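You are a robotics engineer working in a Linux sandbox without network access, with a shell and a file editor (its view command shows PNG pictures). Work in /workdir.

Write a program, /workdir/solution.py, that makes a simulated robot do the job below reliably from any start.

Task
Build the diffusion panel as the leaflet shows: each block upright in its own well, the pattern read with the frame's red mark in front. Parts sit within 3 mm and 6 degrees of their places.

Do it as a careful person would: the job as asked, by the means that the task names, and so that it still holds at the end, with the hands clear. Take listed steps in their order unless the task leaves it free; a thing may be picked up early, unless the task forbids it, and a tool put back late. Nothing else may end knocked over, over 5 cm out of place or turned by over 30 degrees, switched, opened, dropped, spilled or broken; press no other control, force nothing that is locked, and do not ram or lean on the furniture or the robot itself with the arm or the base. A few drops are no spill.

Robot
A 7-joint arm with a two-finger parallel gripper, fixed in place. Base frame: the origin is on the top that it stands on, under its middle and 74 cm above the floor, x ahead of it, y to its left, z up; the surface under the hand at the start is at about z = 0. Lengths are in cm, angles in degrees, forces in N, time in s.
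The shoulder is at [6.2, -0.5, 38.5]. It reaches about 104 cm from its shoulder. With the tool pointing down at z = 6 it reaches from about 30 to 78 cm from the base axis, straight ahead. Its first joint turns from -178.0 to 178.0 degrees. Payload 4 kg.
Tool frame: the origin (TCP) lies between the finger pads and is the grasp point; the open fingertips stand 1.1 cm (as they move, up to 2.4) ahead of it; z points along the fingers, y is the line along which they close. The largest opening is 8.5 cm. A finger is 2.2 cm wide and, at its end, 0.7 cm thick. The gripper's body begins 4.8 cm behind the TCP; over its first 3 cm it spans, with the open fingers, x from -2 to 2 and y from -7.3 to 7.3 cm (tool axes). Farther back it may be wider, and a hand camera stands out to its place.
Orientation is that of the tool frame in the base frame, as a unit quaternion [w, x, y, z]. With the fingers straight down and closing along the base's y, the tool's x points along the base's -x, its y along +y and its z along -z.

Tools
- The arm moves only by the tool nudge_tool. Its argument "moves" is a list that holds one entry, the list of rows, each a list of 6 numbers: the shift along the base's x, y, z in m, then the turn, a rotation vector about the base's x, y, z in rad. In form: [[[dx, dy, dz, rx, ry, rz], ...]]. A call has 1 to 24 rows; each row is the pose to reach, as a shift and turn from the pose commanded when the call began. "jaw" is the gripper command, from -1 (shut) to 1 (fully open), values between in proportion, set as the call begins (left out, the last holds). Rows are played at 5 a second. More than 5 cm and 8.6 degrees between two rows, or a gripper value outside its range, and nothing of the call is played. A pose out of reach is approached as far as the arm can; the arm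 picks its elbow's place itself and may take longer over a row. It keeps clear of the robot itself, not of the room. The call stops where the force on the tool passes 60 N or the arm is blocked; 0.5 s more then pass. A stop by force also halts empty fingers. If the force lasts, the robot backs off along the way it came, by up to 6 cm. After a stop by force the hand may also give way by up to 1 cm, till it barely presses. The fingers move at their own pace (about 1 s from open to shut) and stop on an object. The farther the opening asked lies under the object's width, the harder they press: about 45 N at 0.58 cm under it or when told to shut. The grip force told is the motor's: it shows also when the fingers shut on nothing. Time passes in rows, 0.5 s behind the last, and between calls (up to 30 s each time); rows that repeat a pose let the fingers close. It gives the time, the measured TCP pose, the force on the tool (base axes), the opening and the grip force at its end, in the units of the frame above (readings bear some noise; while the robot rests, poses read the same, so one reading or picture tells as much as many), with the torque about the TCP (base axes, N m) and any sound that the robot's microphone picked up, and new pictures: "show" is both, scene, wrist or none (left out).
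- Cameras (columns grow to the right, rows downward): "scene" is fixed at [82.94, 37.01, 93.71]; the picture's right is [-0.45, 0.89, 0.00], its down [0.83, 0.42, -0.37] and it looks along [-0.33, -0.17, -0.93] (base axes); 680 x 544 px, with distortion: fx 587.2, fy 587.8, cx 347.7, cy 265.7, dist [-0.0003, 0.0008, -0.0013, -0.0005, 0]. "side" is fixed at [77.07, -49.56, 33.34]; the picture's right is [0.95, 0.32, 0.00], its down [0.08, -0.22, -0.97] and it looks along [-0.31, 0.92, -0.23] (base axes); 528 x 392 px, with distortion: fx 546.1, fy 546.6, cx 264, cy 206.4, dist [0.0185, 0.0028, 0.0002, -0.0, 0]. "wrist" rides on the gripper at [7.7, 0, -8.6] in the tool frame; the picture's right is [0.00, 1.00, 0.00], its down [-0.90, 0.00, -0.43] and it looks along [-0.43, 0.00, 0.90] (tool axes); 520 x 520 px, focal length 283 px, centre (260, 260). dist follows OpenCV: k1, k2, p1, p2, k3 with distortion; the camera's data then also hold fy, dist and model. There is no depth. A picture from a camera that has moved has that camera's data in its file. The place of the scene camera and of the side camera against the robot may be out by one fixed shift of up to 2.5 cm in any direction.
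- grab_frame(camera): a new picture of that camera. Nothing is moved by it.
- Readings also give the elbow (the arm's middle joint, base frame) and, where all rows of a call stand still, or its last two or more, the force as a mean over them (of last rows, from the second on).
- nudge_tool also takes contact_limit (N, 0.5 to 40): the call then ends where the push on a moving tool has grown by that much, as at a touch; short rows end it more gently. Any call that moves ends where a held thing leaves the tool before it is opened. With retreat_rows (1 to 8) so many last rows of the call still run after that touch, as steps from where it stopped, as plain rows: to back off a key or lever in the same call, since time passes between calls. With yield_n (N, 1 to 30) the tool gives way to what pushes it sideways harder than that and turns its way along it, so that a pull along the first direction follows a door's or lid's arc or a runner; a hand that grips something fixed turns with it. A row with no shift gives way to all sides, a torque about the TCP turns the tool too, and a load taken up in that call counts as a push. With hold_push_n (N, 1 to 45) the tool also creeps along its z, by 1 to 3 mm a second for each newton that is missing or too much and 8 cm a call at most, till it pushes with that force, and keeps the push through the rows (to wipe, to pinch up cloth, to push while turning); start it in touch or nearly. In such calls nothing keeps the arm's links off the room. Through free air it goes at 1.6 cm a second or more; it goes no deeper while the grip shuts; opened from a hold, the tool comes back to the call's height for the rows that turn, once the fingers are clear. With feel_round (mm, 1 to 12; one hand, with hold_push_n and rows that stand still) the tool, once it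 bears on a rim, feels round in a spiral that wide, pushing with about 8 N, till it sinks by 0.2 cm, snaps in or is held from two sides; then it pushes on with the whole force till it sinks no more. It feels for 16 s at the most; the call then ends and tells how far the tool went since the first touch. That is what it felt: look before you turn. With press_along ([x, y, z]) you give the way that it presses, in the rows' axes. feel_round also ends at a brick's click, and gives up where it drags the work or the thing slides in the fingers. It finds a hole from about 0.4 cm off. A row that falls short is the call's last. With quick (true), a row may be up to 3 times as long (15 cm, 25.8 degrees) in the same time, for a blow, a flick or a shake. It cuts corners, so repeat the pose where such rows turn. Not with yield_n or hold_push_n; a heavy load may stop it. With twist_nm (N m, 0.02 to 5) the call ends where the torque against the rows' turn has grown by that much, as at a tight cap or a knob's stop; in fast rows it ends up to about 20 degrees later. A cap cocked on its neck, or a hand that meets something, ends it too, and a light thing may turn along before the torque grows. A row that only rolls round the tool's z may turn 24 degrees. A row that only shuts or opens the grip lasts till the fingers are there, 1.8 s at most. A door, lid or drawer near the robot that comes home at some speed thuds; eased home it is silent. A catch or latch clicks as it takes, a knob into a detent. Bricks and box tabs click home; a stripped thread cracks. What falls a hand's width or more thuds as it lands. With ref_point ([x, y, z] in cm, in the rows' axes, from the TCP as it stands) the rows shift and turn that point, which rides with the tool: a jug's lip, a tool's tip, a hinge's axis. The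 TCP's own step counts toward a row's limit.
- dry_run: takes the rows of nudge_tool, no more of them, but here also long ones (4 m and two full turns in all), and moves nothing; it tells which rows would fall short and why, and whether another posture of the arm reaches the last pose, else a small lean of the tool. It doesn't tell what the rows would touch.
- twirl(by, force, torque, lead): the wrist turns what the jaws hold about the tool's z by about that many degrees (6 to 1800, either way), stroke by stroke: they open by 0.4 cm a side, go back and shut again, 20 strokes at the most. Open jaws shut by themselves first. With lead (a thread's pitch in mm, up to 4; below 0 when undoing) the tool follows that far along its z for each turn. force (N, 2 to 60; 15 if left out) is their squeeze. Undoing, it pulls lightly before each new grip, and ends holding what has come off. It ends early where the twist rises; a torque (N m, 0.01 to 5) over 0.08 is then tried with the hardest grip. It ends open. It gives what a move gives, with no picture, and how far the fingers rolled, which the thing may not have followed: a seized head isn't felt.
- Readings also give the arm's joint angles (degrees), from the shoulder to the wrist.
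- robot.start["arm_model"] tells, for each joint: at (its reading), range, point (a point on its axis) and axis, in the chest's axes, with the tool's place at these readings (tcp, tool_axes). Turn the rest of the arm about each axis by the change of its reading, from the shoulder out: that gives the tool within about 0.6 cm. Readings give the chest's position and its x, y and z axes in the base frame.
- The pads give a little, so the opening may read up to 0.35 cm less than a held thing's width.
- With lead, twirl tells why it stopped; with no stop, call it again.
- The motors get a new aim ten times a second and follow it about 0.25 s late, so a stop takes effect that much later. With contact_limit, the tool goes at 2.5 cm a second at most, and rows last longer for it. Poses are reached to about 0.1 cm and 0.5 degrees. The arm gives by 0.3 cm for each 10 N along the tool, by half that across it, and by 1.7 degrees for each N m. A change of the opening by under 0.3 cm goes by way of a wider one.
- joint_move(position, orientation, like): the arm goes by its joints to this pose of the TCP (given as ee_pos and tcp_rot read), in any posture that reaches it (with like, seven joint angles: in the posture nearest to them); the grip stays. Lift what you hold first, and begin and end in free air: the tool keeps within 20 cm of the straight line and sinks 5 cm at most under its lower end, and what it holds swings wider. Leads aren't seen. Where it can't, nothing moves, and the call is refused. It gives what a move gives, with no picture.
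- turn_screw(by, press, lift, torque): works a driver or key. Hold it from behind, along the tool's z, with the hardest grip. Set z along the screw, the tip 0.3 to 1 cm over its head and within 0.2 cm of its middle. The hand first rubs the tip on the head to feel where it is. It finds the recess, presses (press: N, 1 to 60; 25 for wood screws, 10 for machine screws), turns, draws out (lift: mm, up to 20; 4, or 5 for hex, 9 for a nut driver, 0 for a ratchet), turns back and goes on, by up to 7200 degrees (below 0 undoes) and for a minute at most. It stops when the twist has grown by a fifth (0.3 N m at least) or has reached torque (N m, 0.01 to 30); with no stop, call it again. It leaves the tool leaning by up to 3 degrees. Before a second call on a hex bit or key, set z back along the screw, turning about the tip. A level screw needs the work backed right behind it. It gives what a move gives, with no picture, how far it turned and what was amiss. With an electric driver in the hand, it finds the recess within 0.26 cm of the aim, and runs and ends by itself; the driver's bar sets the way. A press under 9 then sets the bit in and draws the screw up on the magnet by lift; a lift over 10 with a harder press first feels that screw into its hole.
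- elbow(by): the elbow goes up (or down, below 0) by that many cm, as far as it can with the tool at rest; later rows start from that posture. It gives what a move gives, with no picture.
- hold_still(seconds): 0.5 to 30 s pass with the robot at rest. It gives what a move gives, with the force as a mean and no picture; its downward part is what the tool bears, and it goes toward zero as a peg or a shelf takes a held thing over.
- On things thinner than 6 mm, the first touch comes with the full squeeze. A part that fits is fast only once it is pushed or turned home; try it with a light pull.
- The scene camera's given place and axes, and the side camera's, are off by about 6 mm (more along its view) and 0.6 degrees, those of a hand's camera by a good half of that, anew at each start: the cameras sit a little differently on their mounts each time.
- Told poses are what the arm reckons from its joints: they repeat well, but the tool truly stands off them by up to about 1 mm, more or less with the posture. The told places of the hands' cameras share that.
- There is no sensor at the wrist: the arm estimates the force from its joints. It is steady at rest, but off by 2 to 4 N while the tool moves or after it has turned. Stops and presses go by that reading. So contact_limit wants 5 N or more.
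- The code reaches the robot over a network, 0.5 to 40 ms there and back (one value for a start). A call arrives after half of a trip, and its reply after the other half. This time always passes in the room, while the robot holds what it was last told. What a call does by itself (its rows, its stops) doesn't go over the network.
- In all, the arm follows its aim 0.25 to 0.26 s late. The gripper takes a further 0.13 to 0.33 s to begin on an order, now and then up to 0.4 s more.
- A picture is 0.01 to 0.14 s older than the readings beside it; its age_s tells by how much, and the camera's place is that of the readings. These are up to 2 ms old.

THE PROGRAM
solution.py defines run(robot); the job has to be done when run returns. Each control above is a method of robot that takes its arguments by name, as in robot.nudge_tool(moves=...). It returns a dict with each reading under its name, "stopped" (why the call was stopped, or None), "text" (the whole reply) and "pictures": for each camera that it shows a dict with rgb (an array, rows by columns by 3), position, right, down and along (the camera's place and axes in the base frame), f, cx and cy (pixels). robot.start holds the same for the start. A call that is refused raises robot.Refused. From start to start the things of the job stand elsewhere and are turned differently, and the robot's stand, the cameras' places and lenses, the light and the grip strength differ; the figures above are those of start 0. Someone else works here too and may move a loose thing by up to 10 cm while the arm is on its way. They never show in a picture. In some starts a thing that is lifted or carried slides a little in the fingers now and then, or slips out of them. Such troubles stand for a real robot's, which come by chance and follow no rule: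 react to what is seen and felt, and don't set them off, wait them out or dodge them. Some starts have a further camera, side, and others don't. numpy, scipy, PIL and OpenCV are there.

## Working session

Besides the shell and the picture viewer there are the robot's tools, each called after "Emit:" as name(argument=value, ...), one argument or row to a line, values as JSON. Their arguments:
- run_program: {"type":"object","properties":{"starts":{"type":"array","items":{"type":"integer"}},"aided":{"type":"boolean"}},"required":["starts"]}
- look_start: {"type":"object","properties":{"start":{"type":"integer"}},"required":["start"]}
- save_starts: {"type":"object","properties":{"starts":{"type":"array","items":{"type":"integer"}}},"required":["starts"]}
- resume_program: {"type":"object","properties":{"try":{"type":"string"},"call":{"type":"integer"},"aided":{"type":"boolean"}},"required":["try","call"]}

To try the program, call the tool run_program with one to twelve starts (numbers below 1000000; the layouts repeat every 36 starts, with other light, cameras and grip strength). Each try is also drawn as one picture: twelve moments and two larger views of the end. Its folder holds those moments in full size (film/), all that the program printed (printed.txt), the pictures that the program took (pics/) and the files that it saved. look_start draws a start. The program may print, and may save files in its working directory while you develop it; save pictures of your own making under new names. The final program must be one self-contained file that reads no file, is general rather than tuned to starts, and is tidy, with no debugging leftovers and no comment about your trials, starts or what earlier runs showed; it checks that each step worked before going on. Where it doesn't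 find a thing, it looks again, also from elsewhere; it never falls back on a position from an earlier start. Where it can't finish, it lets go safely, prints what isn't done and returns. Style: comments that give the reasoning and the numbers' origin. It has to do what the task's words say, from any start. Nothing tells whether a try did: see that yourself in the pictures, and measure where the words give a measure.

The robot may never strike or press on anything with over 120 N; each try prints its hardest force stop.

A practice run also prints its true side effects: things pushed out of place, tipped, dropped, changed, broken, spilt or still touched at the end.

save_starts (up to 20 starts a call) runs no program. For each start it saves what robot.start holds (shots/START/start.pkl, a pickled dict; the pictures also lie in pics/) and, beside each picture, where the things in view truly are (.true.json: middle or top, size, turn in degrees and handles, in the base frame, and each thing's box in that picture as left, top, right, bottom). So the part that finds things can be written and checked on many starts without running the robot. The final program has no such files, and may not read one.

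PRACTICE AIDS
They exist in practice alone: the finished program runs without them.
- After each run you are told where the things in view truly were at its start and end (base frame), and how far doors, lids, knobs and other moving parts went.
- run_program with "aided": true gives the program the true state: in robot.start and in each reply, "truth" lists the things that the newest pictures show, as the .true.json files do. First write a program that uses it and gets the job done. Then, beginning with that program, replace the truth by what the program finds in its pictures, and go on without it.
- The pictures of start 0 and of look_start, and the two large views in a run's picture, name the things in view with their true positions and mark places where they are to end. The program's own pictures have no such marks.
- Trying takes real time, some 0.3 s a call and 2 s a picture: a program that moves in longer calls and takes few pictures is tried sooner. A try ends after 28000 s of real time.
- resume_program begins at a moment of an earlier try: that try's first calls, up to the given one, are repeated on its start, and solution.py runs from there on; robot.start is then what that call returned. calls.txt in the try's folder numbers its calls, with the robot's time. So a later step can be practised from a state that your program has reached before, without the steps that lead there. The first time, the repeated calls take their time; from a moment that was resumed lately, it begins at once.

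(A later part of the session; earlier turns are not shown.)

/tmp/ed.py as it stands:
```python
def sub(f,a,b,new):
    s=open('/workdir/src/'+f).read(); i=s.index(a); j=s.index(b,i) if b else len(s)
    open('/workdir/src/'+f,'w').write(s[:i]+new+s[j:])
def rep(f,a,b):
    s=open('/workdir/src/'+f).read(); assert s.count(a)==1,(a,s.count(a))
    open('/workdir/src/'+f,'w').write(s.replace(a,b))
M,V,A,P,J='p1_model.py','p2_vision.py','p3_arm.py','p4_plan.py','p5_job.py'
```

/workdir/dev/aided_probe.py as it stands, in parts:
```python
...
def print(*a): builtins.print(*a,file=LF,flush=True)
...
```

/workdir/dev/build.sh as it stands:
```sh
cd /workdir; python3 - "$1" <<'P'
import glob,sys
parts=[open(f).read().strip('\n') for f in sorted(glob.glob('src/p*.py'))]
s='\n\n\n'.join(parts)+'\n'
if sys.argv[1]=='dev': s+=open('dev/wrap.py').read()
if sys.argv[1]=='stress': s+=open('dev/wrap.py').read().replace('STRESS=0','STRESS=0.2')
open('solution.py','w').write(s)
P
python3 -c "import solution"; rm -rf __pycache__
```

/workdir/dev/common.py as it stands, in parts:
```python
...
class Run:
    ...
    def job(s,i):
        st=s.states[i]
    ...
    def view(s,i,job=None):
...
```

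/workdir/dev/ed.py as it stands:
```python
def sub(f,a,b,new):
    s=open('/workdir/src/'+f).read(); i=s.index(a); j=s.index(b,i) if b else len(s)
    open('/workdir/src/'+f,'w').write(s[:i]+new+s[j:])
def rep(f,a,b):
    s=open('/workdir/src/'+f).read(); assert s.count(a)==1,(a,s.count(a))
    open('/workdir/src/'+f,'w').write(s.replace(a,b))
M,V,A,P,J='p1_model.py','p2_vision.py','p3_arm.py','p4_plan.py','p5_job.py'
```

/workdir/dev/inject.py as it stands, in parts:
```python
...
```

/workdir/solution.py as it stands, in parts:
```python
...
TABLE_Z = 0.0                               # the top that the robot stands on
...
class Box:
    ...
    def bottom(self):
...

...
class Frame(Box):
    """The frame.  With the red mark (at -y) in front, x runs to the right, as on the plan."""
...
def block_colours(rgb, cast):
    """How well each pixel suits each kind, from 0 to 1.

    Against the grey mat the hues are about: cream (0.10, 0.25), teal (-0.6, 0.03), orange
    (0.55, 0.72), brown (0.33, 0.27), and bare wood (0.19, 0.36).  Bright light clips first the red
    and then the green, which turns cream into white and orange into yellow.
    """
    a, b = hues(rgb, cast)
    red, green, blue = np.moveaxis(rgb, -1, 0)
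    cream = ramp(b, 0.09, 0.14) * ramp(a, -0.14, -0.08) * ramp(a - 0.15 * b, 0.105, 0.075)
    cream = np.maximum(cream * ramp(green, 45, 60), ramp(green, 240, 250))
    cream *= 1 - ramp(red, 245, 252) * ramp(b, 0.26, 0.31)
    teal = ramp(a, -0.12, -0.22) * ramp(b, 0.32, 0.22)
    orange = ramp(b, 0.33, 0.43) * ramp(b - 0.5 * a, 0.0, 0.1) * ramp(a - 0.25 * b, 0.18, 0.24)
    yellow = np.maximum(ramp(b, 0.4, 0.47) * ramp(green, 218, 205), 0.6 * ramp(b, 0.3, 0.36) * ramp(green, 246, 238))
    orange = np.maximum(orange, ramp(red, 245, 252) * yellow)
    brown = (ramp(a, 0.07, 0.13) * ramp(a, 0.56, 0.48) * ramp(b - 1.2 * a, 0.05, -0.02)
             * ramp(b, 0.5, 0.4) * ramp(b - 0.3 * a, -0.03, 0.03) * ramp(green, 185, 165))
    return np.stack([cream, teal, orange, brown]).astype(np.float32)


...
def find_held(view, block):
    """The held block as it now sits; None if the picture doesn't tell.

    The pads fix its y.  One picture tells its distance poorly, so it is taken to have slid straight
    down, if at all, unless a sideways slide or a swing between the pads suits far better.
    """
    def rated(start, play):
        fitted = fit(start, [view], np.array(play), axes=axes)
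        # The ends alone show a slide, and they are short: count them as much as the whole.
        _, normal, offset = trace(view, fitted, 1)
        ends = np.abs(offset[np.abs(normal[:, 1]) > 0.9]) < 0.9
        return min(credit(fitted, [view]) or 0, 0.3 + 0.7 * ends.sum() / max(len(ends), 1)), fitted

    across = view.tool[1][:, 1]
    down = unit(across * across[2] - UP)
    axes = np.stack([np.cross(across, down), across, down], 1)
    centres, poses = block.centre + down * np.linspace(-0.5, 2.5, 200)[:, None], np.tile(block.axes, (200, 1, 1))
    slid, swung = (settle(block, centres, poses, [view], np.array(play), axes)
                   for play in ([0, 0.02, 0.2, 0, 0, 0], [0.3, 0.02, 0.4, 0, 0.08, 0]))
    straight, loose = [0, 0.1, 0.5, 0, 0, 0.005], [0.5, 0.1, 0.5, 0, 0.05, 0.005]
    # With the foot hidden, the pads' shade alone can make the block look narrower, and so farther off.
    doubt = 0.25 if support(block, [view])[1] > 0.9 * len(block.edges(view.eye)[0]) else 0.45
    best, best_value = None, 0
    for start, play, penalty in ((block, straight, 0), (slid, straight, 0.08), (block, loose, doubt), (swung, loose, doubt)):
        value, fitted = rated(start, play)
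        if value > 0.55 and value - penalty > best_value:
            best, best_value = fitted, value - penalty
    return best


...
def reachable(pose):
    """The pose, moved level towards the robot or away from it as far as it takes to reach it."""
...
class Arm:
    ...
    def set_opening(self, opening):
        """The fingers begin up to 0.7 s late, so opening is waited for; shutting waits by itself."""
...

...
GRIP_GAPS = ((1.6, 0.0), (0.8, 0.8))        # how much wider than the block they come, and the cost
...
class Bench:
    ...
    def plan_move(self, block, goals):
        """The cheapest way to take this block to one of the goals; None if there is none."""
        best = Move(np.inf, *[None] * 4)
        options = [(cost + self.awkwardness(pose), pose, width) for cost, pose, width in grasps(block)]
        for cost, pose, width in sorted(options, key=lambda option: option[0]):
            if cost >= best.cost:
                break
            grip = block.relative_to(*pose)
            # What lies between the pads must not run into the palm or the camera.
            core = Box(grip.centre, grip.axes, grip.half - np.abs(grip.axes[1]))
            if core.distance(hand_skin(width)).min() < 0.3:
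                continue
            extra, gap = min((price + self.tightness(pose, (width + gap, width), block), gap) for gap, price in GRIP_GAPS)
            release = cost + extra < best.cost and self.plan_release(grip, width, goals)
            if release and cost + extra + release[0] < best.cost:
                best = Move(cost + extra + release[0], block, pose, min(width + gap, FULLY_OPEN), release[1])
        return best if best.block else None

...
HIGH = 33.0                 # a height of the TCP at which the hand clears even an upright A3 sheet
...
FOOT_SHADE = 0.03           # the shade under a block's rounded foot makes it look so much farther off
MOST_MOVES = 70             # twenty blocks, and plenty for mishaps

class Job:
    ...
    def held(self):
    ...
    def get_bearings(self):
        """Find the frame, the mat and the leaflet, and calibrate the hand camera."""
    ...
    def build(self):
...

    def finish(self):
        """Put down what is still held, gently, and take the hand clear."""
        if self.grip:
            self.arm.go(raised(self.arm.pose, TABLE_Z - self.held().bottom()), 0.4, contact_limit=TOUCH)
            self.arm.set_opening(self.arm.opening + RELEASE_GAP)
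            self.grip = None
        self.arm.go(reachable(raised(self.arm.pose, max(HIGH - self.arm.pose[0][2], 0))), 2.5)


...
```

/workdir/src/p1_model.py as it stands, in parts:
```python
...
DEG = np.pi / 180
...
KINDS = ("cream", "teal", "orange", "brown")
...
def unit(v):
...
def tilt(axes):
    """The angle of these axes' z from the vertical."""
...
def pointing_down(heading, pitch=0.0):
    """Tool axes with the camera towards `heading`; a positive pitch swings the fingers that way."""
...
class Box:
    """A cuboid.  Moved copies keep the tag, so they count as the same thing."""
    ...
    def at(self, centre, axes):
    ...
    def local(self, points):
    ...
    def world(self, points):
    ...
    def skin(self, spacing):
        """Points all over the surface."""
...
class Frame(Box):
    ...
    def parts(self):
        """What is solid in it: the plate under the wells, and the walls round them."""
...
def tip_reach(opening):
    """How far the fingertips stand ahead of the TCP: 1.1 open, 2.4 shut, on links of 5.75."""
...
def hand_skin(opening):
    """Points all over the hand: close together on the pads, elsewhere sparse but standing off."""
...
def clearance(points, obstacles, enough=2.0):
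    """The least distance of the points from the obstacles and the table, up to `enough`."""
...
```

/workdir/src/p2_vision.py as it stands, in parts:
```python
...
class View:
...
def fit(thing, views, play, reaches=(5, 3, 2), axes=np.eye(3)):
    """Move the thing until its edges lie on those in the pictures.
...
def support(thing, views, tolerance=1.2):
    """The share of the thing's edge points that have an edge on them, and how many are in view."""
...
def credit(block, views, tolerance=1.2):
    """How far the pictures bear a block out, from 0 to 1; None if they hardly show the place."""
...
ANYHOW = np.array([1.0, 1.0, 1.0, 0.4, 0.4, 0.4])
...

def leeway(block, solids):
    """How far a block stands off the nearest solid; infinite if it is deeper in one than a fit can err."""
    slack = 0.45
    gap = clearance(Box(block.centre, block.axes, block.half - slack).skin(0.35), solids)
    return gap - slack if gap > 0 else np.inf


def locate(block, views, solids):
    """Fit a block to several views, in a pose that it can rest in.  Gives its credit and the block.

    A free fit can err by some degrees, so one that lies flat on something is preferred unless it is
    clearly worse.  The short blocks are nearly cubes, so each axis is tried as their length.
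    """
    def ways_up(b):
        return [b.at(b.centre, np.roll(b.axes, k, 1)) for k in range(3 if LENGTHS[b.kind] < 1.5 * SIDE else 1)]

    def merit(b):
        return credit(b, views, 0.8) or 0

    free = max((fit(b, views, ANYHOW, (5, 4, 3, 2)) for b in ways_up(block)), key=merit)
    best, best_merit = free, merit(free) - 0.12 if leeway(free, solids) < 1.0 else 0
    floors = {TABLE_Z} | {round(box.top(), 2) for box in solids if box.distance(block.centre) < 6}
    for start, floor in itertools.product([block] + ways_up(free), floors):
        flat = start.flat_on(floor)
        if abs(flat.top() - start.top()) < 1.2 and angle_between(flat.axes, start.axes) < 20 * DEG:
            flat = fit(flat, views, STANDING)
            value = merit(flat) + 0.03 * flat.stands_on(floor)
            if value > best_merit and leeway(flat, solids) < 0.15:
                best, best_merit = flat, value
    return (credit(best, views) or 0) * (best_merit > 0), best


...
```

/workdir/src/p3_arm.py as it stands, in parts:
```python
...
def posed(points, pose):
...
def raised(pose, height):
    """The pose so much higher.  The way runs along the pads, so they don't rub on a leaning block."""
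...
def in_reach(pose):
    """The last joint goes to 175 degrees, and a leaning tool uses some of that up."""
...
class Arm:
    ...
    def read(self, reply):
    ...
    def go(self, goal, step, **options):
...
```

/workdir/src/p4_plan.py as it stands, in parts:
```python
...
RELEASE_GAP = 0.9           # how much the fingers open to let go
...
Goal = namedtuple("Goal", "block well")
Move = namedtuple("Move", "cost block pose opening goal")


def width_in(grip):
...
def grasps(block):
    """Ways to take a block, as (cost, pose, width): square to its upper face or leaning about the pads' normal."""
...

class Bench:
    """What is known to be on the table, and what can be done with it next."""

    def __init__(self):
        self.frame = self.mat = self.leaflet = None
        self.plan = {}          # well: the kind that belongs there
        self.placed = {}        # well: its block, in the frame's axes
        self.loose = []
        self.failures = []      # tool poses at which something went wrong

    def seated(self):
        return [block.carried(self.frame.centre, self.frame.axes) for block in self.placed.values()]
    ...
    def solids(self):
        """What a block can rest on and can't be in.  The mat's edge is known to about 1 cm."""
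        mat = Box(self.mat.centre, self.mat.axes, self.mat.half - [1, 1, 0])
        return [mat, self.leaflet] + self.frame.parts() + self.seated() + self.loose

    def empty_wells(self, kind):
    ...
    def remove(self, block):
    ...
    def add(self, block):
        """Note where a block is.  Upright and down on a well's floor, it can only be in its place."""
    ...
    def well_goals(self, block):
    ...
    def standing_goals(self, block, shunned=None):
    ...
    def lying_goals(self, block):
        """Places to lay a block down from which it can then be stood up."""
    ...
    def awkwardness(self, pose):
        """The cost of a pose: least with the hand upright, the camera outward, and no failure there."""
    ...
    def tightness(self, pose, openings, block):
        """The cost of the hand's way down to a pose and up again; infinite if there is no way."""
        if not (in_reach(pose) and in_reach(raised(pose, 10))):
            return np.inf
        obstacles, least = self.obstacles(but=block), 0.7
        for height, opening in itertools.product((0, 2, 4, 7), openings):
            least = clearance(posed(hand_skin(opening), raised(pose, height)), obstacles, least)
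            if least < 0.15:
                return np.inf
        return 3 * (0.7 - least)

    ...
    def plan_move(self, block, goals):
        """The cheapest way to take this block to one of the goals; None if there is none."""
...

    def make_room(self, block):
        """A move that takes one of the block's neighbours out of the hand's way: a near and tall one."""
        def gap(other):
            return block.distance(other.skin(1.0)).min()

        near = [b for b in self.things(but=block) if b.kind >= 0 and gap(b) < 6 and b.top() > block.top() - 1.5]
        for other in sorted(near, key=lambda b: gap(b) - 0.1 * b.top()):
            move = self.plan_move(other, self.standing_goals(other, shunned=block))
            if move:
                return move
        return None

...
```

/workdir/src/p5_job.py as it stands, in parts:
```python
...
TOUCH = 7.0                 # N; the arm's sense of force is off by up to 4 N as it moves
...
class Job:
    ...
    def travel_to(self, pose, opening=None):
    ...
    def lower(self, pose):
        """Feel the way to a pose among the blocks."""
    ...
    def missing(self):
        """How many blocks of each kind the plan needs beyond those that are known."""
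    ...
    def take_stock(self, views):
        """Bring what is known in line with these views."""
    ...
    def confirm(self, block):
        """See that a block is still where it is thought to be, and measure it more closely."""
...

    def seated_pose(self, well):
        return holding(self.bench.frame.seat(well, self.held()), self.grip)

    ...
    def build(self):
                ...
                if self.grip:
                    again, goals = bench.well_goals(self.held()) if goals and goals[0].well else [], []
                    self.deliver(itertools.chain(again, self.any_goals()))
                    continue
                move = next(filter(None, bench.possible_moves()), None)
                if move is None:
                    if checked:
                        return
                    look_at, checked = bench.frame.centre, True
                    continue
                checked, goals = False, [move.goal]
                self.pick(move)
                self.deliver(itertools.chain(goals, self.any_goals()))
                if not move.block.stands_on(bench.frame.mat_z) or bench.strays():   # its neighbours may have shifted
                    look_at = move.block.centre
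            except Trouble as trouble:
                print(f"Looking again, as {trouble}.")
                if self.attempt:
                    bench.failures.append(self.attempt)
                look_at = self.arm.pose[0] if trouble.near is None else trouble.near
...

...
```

View /workdir/dev/a.png

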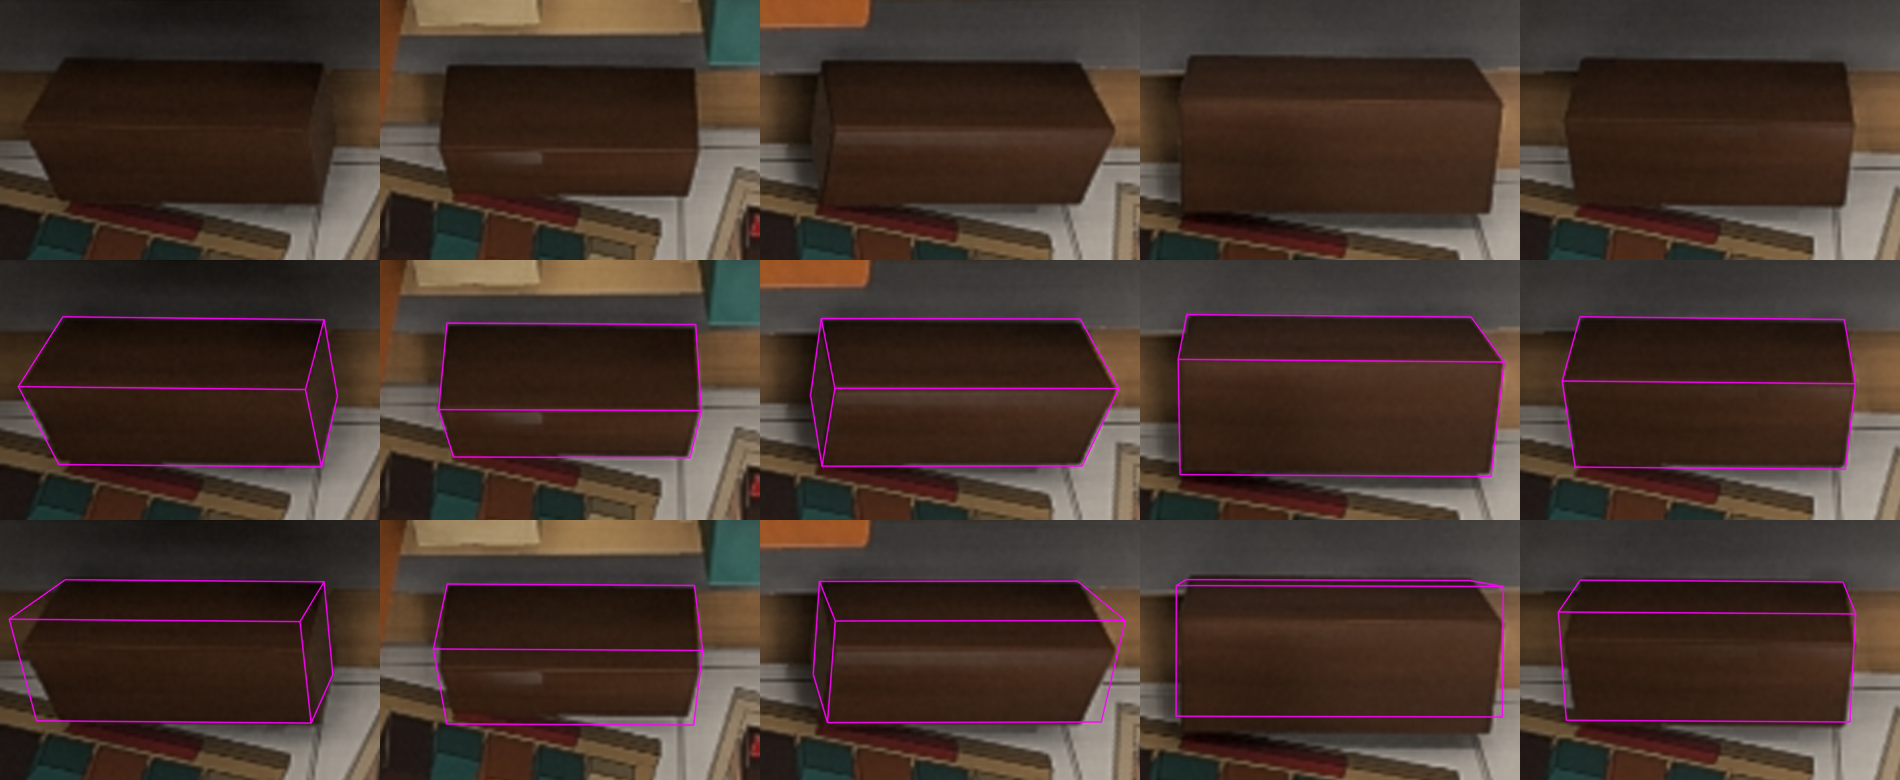

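```bash
cd /workdir; cp -r src dev/src_018; python3 - <<'E'
exec(open('dev/ed.py').read())
rep(P,'''        """What a block can rest on and can't be in.  The mat's edge is known to about 1 cm."""
        mat = Box(self.mat.centre, self.mat.axes, self.mat.half - [1, 1, 0])
        return [mat, self.leaflet] + self.frame.parts()''','''        """What a block can rest on and can't be in.  The mat's edge and the page are known to about 1 cm."""
        mat = Box(self.mat.centre, self.mat.axes, self.mat.half - [1, 1, 0])
        page = self.leaflet.at(self.leaflet.world([0, 0, -1]), self.leaflet.axes)
        return [mat, page] + self.frame.parts()''')
rep(P,'''        self.failures = []      # tool poses at which something went wrong
''','''        self.failures = []      # tool poses at which something went wrong
        self.shifts = Counter()     # by a block's tag: how often it was moved only to make room
''')
rep(P,'''Move = namedtuple("Move", "cost block pose opening goal")
''','''Move = namedtuple("Move", "cost block pose opening goal")
Shove = namedtuple("Shove", "block start end")
''')
rep(P,'''class Bench:''','''def descent(pose, openings):
    """The hand's points at some heights on its way down to a pose."""
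    return (posed(hand_skin(opening), raised(pose, height)) for height in (0, 2, 4, 7) for opening in openings)


class Bench:''')
rep(P,'''        for height, opening in itertools.product((0, 2, 4, 7), openings):
            least = clearance(posed(hand_skin(opening), raised(pose, height)), obstacles, least)
''','''        for points in descent(pose, openings):
            least = clearance(points, obstacles, least)
''')
sub(P,'    def make_room(',None,'''    def plan_rescue(self, block):
        """Stand a fallen block up on the mat, or else lay it down where that can be done."""
        return self.plan_move(block, self.standing_goals(block)) or self.plan_move(block, self.lying_goals(block))

    def make_room(self, block):
        """A move that takes a neighbour out of the hand's way, beginning with the grasp that the fewest bar."""
        obstacles, bars = self.obstacles(but=block), []
        for cost, pose, width in grasps(block):
            if in_reach(pose):
                points = np.vstack(list(descent(pose, (width, width + RELEASE_GAP))))
                bar = [box for box in obstacles if clearance(points, [box], 0.2) < 0.2]
                if all(isinstance(box, Block) for box in bar):
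                    bars.append((5 * len(bar) + cost + self.awkwardness(pose), bar))
        for other in dict.fromkeys(box for _, bar in sorted(bars, key=lambda entry: entry[0]) for box in bar):
            move = self.shifts[other.tag] < 3 and self.plan_move(other, self.standing_goals(other, shunned=block))
            if move:
                self.shifts[other.tag] += 1
                return move
        return None

    def plan_shove(self, block):
        """No finger fits behind a block that lies against the leaflet: slide it out past the page's end."""
        page = self.leaflet
        if page.distance(block.skin(1.0)).min() > 2.5:
            return None
        along = page.local(block.centre)[0]
        for sign in (1, -1) if along > 0 else (-1, 1):
            way = sign * page.axes[:, 0]
            half_length = np.abs(way @ block.axes) @ block.half
            distance = page.half[0] - sign * along + half_length + 2
            moved = block.at(block.centre + distance * way, block.axes)
            if self.mat.distance(moved.centre) > 8 or not self.plan_rescue(moved):
                continue
            # The shut fingers are 2.6 thick, so they come down with their middle 2.5 behind the block.
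            tips = block.centre + np.linspace(-2.5, distance - 1, 15)[:, None] * way - half_length * way
            for pitch, heading in itertools.product((0, -15, -30), (0, 45, -45, 90, -90)):
                axes = pointing_down(heading * DEG, pitch * DEG)
                poses = [(tip - axes[:, 2] * tip_reach(0), axes) for tip in tips]
                if all(self.tightness(pose, [0], block) < np.inf for pose in poses):
                    return Shove(block, poses[0], poses[-1])
        return None

    def possible_moves(self):
        """Moves in the order in which they are wanted; None for each that can't be made."""
        strays = self.strays()
        for remedy in (self.plan_rescue, self.plan_shove, self.make_room):
            yield from map(remedy, strays)
        for kind in range(len(KINDS)):
            blocks = [b for b in self.loose if b.kind == kind and b not in strays and self.empty_wells(kind)]
            moves = filter(None, (self.plan_move(b, self.well_goals(b)) for b in blocks))
            yield min(moves, key=lambda move: move.cost, default=None)
            for block in blocks:    # either the block or its well is hemmed in
                is_free = self.plan_move(block, self.standing_goals(block))
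                yield self.make_room(self.well_goals(block)[0].block if is_free else block)
''')
rep(J,'''    def seated_pose(self, well):''','''    def shove(self, move):
        """Slide a block along with the shut fingers, and back off from it before going up."""
        self.travel_to(move.start, 0)
        self.confirm(move.block)
        self.lower(move.start)
        self.bench.remove(move.block)
        self.arm.go(move.end, 0.5, contact_limit=TOUCH + 1)
        self.arm.go((self.arm.aim[0] + unit(move.start[0] - move.end[0]), move.end[1]), 0.5)

    def seated_pose(self, well):''')
rep(J,'''                    look_at, checked = bench.frame.centre, True
                    continue
                checked, goals = False, [move.goal]
''','''                    look_at, checked = bench.frame.centre, True
                    continue
                checked = False
                if isinstance(move, Shove):
                    self.shove(move)
                    look_at = self.arm.pose[0]
                    continue
                goals = [move.goal]
''')
E
cat > dev/t22.py <<'E'
exec(open('dev/common.py').read())
r=Run('018_start33')
j=r.job(542); b=j.bench
vs=[r.view(i,j) for i in range(538,543)]
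print([(s.kind,s.centre) for s in b.strays()])
s=b.strays()[0]; b.remove(s); print(locate(s,vs,b.solids())[0], credit(s,vs), support(s,vs)); f=fit(s,vs,ANYHOW,(5,4,3,2)); print(f.centre,credit(f,vs),leeway(f,b.solids())); b.add(s)
j.take_stock(vs); print(j.missing(),[(s.kind,s.centre) for s in b.strays()])
vs=[r.view(i,j) for i in range(543,549) if i in r.states]
j.take_stock(vs); print(j.missing(),[(s.kind,s.centre) for s in b.strays()])
for s in b.strays():
    for f in (b.plan_rescue,b.plan_shove,b.make_room):
        t=time.time(); m=f(s); print(s.kind,f.__name__,round(time.time()-t,1),m and (m.block.kind,m.block.centre,m[1][0] if isinstance(m,Shove) else '',m[2][0],tilt(m[2][1])/DEG))
E
python3 dev/t22.py
```

```text
[(2, array([47.06, 25.94,  7.61]))]
0.0 0.8734177215189873 (np.float64(0.8734177215189873), 237)
[47.04 25.96  7.53] 0.9957805907172996 inf
[0, 0, 1, 0] [(3, array([33.25, 19.39,  2.2 ]))]
[0, 0, 1, 0] [(3, array([33.28, 19.39,  2.23]))]
3 plan_rescue 5.3 None
3 plan_shove 0.4 (3, array([33.28, 19.39,  2.23]), array([33.37, 26.42,  4.66]), array([33.05,  2.88,  4.66]), np.float64(0.0))
3 make_room 0.9 None
```

```bash
cd /workdir; python3 - <<'E'
exec(open('dev/ed.py').read())
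rep(V,'''def leeway(block, solids):
    """How far a block stands off the nearest solid; infinite if it is deeper in one than a fit can err."""
    slack = 0.45
''','''def leeway(block, solids, slack=0.45):
    """How far a block stands off the nearest solid; infinite if it is deeper in one than a fit can err."""
''')
rep(V,'''    best, best_merit = free, merit(free) - 0.12 if leeway(free, solids) < 1.0 else 0
''','''    # Blocks give way in their wells when one falls between them, so a clear fit may reach deeper into them.
    gap = leeway(free, solids, slack=0.9) if merit(free) > 0.88 else leeway(free, solids)
    best, best_merit = free, merit(free) - 0.12 if gap < 1.0 else 0
''')
E
python3 dev/t22.py
```

```text
[(2, array([47.06, 25.94,  7.61]))]
0.9957805907172996 0.8734177215189873 (np.float64(0.8734177215189873), 237)
[47.04 25.96  7.53] 0.9957805907172996 inf
[0, 0, 0, 0] [(2, array([47.04, 25.96,  7.53])), (3, array([33.25, 19.39,  2.2 ]))]
[0, 0, 0, 0] [(2, array([47.04, 25.93,  7.58])), (3, array([33.28, 19.39,  2.23]))]
2 plan_rescue 9.5 None
2 plan_shove 0.0 None
2 make_room 3.5 (2, array([50.05, 30.03,  5.9 ]), '', array([50.05, 30.03, 10.12]), np.float64(5.122641877509565e-06))
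3 plan_rescue 7.0 None
3 plan_shove 0.5 (3, array([33.28, 19.39,  2.23]), array([33.37, 26.42,  4.66]), array([33.05,  2.88,  4.66]), np.float64(0.0))
3 make_room 1.1 None
```

```bash
cd /workdir; python3 dev/inject.py 018_start33 542 'pass' dev; sed -n 541,545p runs/018_start33/calls.txt | cut -c1-150
```

```text
541 1348.8 s nudge_tool
542 1350.4 s nudge_tool
543 1367.0 s nudge_tool
544 1368.8 s nudge_tool
545 1370.6 s nudge_tool
```

Emit:
resume_program(
  try="018_start33",
  call=542,
  aided=true,
)

```text
start 33: the program ran to its end; ended at 1938 s after 222 calls; force stops 0; side effects: none; picture: runs/019_start33/film.png
truly, at the start (base frame, cm): panel frame middle [48.0, 21.7, 2.2], turned 90.0 degrees; panel block middle [53.6, -3.3, 3.4], turned 86.0 degrees; panel block middle [46.6, -10.3, 5.4], turned 93.0 degrees; panel block middle [53.5, 39.7, 2.4], turned 91.0 degrees; panel block middle [46.4, 48.3, 4.4], turned -89.0 degrees; panel block middle [46.8, 5.4, 3.4], turned 136.0 degrees; panel block middle [39.5, 39.6, 4.4], turned 94.0 degrees; panel block middle [60.5, 39.7, 2.4], turned 92.0 degrees; panel block middle [53.4, 46.7, 3.4], turned 90.0 degrees; panel block middle [39.6, -3.4, 5.4], turned 88.0 degrees; panel block middle [60.6, -3.3, 2.4], turned 86.0 degrees; panel block middle [45.0, 54.9, 5.4], turned 89.0 degrees; panel block middle [53.6, -10.3, 4.4], turned 91.0 degrees; panel block middle [53.4, 53.7, 5.4], turned 89.0 degrees; panel block middle [60.6, 3.7, 2.4], turned 87.0 degrees; panel block middle [39.6, 3.6, 4.4], turned 94.0 degrees
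truly, at the end (base frame, cm): panel frame middle [48.1, 22.0, 2.2], turned 90.0 degrees; panel block middle [54.2, 17.9, 4.9], turned -180.0 degrees; panel block middle [54.2, 30.2, 6.9], turned 90.0 degrees; panel block middle [50.2, 26.1, 3.9], turned 90.0 degrees; panel block middle [50.1, 30.2, 5.9], turned 180.0 degrees; panel block middle [42.0, 13.8, 4.9], turned 90.0 degrees; panel block middle [50.2, 17.9, 5.9], turned -180.0 degrees; panel block middle [46.0, 30.2, 3.9], turned 90.0 degrees; panel block middle [46.0, 22.0, 4.9], turned -1.0 degrees; panel block middle [46.0, 26.1, 6.9], turned 90.0 degrees; panel block middle [46.0, 17.9, 3.9], turned 90.0 degrees; panel block middle [50.2, 13.8, 6.9], turned 90.0 degrees; panel block middle [42.0, 26.0, 5.9], turned 0.0 degrees; panel block middle [50.1, 22.0, 6.9], turned 90.0 degrees; panel block middle [41.9, 22.0, 3.9], turned 90.0 degrees; panel block middle [54.2, 22.0, 5.9], turned -90.0 degrees
[111] the orange block has left the fingers.
[222] The panel is built.
retries (0, 'feel', 0, 'elbow', 3, 'drops', 0, 'calls', 223) cpu 108
```

```bash
cd /workdir; grep -E "pick [CTOB]|DROP|PRINT|take_stock|STOP" runs/019_start33/log.txt | cut -c1-170 | head -50
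```

```text
[5 t=1359.1] take_stock done missing [0, 0, 0, 0] placed 14 strays ['O[47.03 25.91  7.57] lean 66', 'B[33.27 19.39  2.24] lean 90']
[17 t=1409.3] take_stock done missing [0, 0, 0, 0] placed 14 strays ['O[47.03 25.91  7.57] lean 66', 'B[33.11 -2.8   1.8 ] lean 90']
[17 t=1409.3] pick B[33.11 -2.8   1.8 ] lean 90 cost 12.1 tilt 45 head -89 open 5.2 [-0.69  0.    5.09] B[47.02  1.79  5.4 ] lean 0
[30 t=1452.2] STOP None [1.0, 1.9, -0.7] [44.78, 4.0, 14.37] [53.4, 47.2, 18.4, 134.6, -83.4, -31.8, -2.6]
[33 t=1459.1] STOP None [-1.0, 1.4, -3.7] [35.67, -2.85, 21.34] [13.4, 30.8, 24.7, 112.7, -10.3, 59.2, 17.2]
[36 t=1466.1] take_stock done missing [0, 0, 0, 0] placed 14 strays ['O[47.03 25.91  7.57] lean 66']
[36 t=1466.1] pick O[50.07 30.02  5.9 ] lean 0 cost 1.4 tilt 0 head -90 open 5.2 [0.   0.   4.22] O[47.02 40.79  4.4 ] lean 0
[52 t=1509.4] take_stock done missing [0, 0, 1, 0] placed 13 strays []
[58 t=1528.4] take_stock done missing [0, 0, 0, 0] placed 13 strays ['O[47.04 26.23  7.58] lean 66']
[58 t=1528.4] pick O[47.04 26.23  7.58] lean 66 cost 7.2 tilt 48 head -28 open 4.4 [-2.   -0.    1.42] O[50.02 -7.21  2.7 ] lean 90
[76 t=1580.7] take_stock done missing [0, 0, 0, 0] placed 13 strays ['O[50.05 -7.19  2.67] lean 90']
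[76 t=1580.7] pick O[50.05 -7.19  2.67] lean 90 cost 8.7 tilt 30 head 90 open 5.2 [1.23 0.   2.62] O[50.02 -7.21  4.4 ] lean 0
[94 t=1631.4] take_stock done missing [0, 0, 0, 0] placed 13 strays []
[94 t=1631.4] pick O[50.   -7.11  4.4 ] lean 0 cost 0.0 tilt 0 head -0 open 5.2 [0.   0.   3.12] (2, 4)
[105 t=1656.5] pick O[47.06 40.81  4.4 ] lean 0 cost 0.5 tilt 0 head -0 open 5.2 [0.   0.   3.12] (3, 2)
[110 t=1667.7] STOP stopped in row 8: the held thing left the tool; the commanded pose is now the measured one [2.1, -0.7, 0.4] [47.02, 40.78, 18.99] [45.0, 47.8, 0.4, 74
[111 t=1669.4] PRINT Looking again, as the orange block has left the fingers.
[116 t=1678.2] take_stock done missing [0, 0, 0, 0] placed 14 strays ['O[40.16 42.87  2.7 ] lean 90']
[116 t=1678.2] pick O[40.16 42.87  2.7 ] lean 90 cost 4.6 tilt 15 head -95 open 8.5 [0.19 0.   0.96] O[47.02 40.79  2.7 ] lean 90
[132 t=1725.8] take_stock done missing [0, 0, 0, 0] placed 14 strays ['O[47.01 40.8   2.7 ] lean 90']
[132 t=1725.8] pick O[47.01 40.8   2.7 ] lean 90 cost 12.6 tilt 30 head 90 open 5.2 [2.63 0.   2.24] O[50.02 -7.21  4.4 ] lean 0
[146 t=1766.6] STOP None [-1.9, -1.6, -1.0] [43.07, 30.73, 21.14] [30.2, 36.6, -14.6, 95.1, 11.5, 49.7, -49.2]
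[150 t=1773.7] take_stock done missing [0, 0, 0, 0] placed 14 strays []
[150 t=1773.7] pick O[50.02 -7.13  4.4 ] lean 0 cost 0.7 tilt 0 head -45 open 5.2 [0.   0.   3.12] (3, 2)
[161 t=1800.4] pick B[39.33 46.86  5.4 ] lean 0 cost 0.0 tilt 0 head 1 open 5.2 [0.   0.   4.12] (0, 1)
[172 t=1825.9] pick B[39.48 -3.8   5.4 ] lean 0 cost 0.1 tilt 0 head 14 open 5.2 [0.   0.   4.12] (1, 3)
[183 t=1850.5] pick B[47.05  1.82  5.4 ] lean 0 cost 0.2 tilt 0 head -45 open 5.2 [0.   0.   4.12] (3, 4)
[194 t=1874.7] pick B[60.57 -2.67  5.4 ] lean 0 cost 1.5 tilt 0 head -45 open 5.2 [0.   0.   5.22] (2, 0)
[205 t=1898.5] pick B[53.37 53.85  5.4 ] lean 0 cost 3.4 tilt 15 head -1 open 5.2 [-1.03  0.    5.34] (2, 2)
[221 t=1934.4] take_stock done missing [0, 0, 0, 0] placed 20 strays []
[222 t=1938.3] PRINT The panel is built.
```

View /workdir/runs/019_start33/film.png

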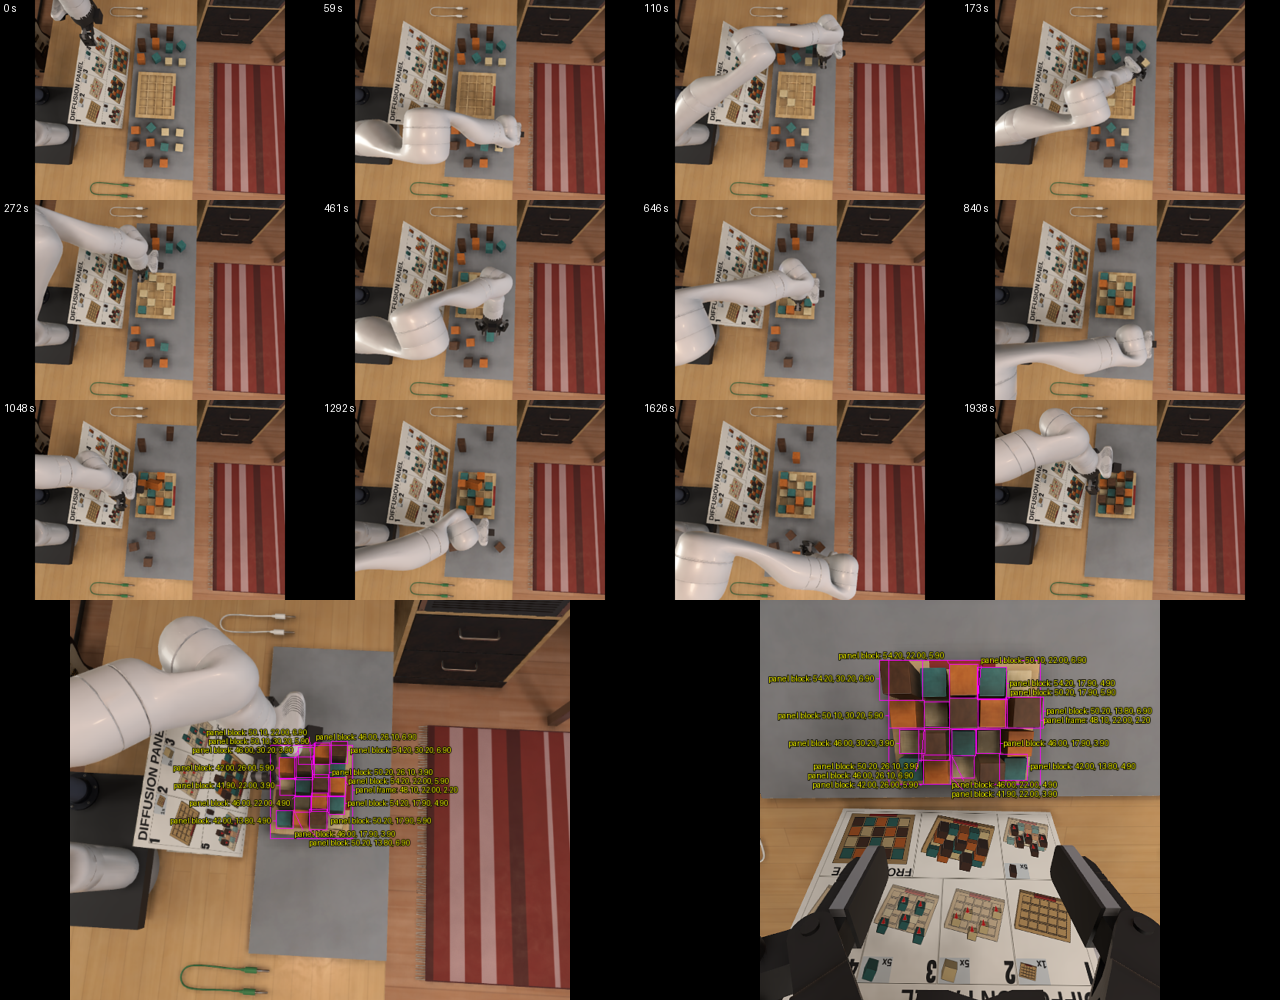

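```bash
cd /workdir; python3 - <<'E'
exec(open('dev/ed.py').read())
rep(J,'MOST_MOVES = 70             # twenty blocks, and plenty for mishaps','MOST_MOVES = 100            # twenty blocks, and four more moves for each if it falls')
sub(J,'    def finish(self):',None,'''    def work(self):
        for _ in range(3):
            try:
                self.get_bearings()
                self.build()
                return
            except Trouble as trouble:
                print(f"Starting over, as {trouble}.")

    def finish(self):
        """Put down what is still held, gently, and take the hand clear."""
        if self.grip:
            self.arm.go(raised(self.arm.pose, TABLE_Z - self.held().bottom()), 0.4, contact_limit=TOUCH)
            self.arm.set_opening(self.arm.opening + RELEASE_GAP)
            self.grip = None
        self.arm.go(reachable(raised(self.arm.pose, max(HIGH - self.arm.pose[0][2], 0))), 2.5)


def run(robot):
    job = Job(robot)
    for part in (job.work, job.finish):
        try:
            part()
        except Exception as error:      # whatever it is, the hand has to let go and the outcome be told
            print(f"Giving up, after {error!r}.")
    empty = [well for well in Frame.wells if well not in job.bench.placed]
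    if empty:
        print(f"Not done: no block in the wells {empty} (row from the back, column from the left).")
    else:
        print("The panel is built.")
''')
E
bash dev/build.sh; awk 'length>120{print FILENAME": "FNR": "length}' src/*.py; python3 -m pyflakes solution.py 2>&1 | head; python3 - <<'E'
import ast,re,collections
s=open('/workdir/solution.py').read(); t=ast.parse(s)
names=[n.name for n in ast.walk(t) if isinstance(n,(ast.FunctionDef,ast.ClassDef))]+[x.id for n in t.body if isinstance(n,ast.Assign) for tg in n.targets for x in ast.walk(tg) if isinstance(x,ast.Name)]
print([n for n in names if len(re.findall(r'\b'+n+r'\b',s))<2])
for f in ast.walk(t):
    if isinstance(f,ast.FunctionDef):
        st={x.id for x in ast.walk(f) if isinstance(x,ast.Name) and isinstance(x.ctx,ast.Store)}|{a.arg for a in f.args.args}
        ld={x.id for x in ast.walk(f) if isinstance(x,ast.Name) and isinstance(x.ctx,ast.Load)}
        if st-ld-{'_'}: print(f.name,st-ld-{'_'})
E
```

```text
src/p2_vision.py: 645: 125
src/p4_plan.py: 163: 122
python3.13: No module named pyflakes
[]
block_colours {'blue'}
__init__ {'self'}
__init__ {'self'}
```

```bash
cd /workdir; python3 - <<'E'
exec(open('dev/ed.py').read())
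rep(V,'    red, green, blue = np.moveaxis(rgb, -1, 0)\n','    red, green = rgb[..., 0], rgb[..., 1]\n')
rep(V,'''    for start, play, penalty in ((block, straight, 0), (slid, straight, 0.08), (block, loose, doubt), (swung, loose, doubt)):
''','''    for start, play, penalty in ((block, straight, 0), (slid, straight, 0.08),
                                 (block, loose, doubt), (swung, loose, doubt)):
''')
rep(P,'''            extra, gap = min((price + self.tightness(pose, (width + gap, width), block), gap) for gap, price in GRIP_GAPS)
''','''            extra, gap = min((price + self.tightness(pose, (width + gap, width), block), gap)
                             for gap, price in GRIP_GAPS)
''')
E
bash dev/build.sh; wc -l solution.py; tail -20 solution.py
```

```text
1815 solution.py
        """Put down what is still held, gently, and take the hand clear."""
        if self.grip:
            self.arm.go(raised(self.arm.pose, TABLE_Z - self.held().bottom()), 0.4, contact_limit=TOUCH)
            self.arm.set_opening(self.arm.opening + RELEASE_GAP)
            self.grip = None
        self.arm.go(reachable(raised(self.arm.pose, max(HIGH - self.arm.pose[0][2], 0))), 2.5)


def run(robot):
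    job = Job(robot)
    for part in (job.work, job.finish):
        try:
            part()
        except Exception as error:      # whatever it is, the hand has to let go and the outcome be told
            print(f"Giving up, after {error!r}.")
    empty = [well for well in Frame.wells if well not in job.bench.placed]
    if empty:
        print(f"Not done: no block in the wells {empty} (row from the back, column from the left).")
    else:
        print("The panel is built.")
```

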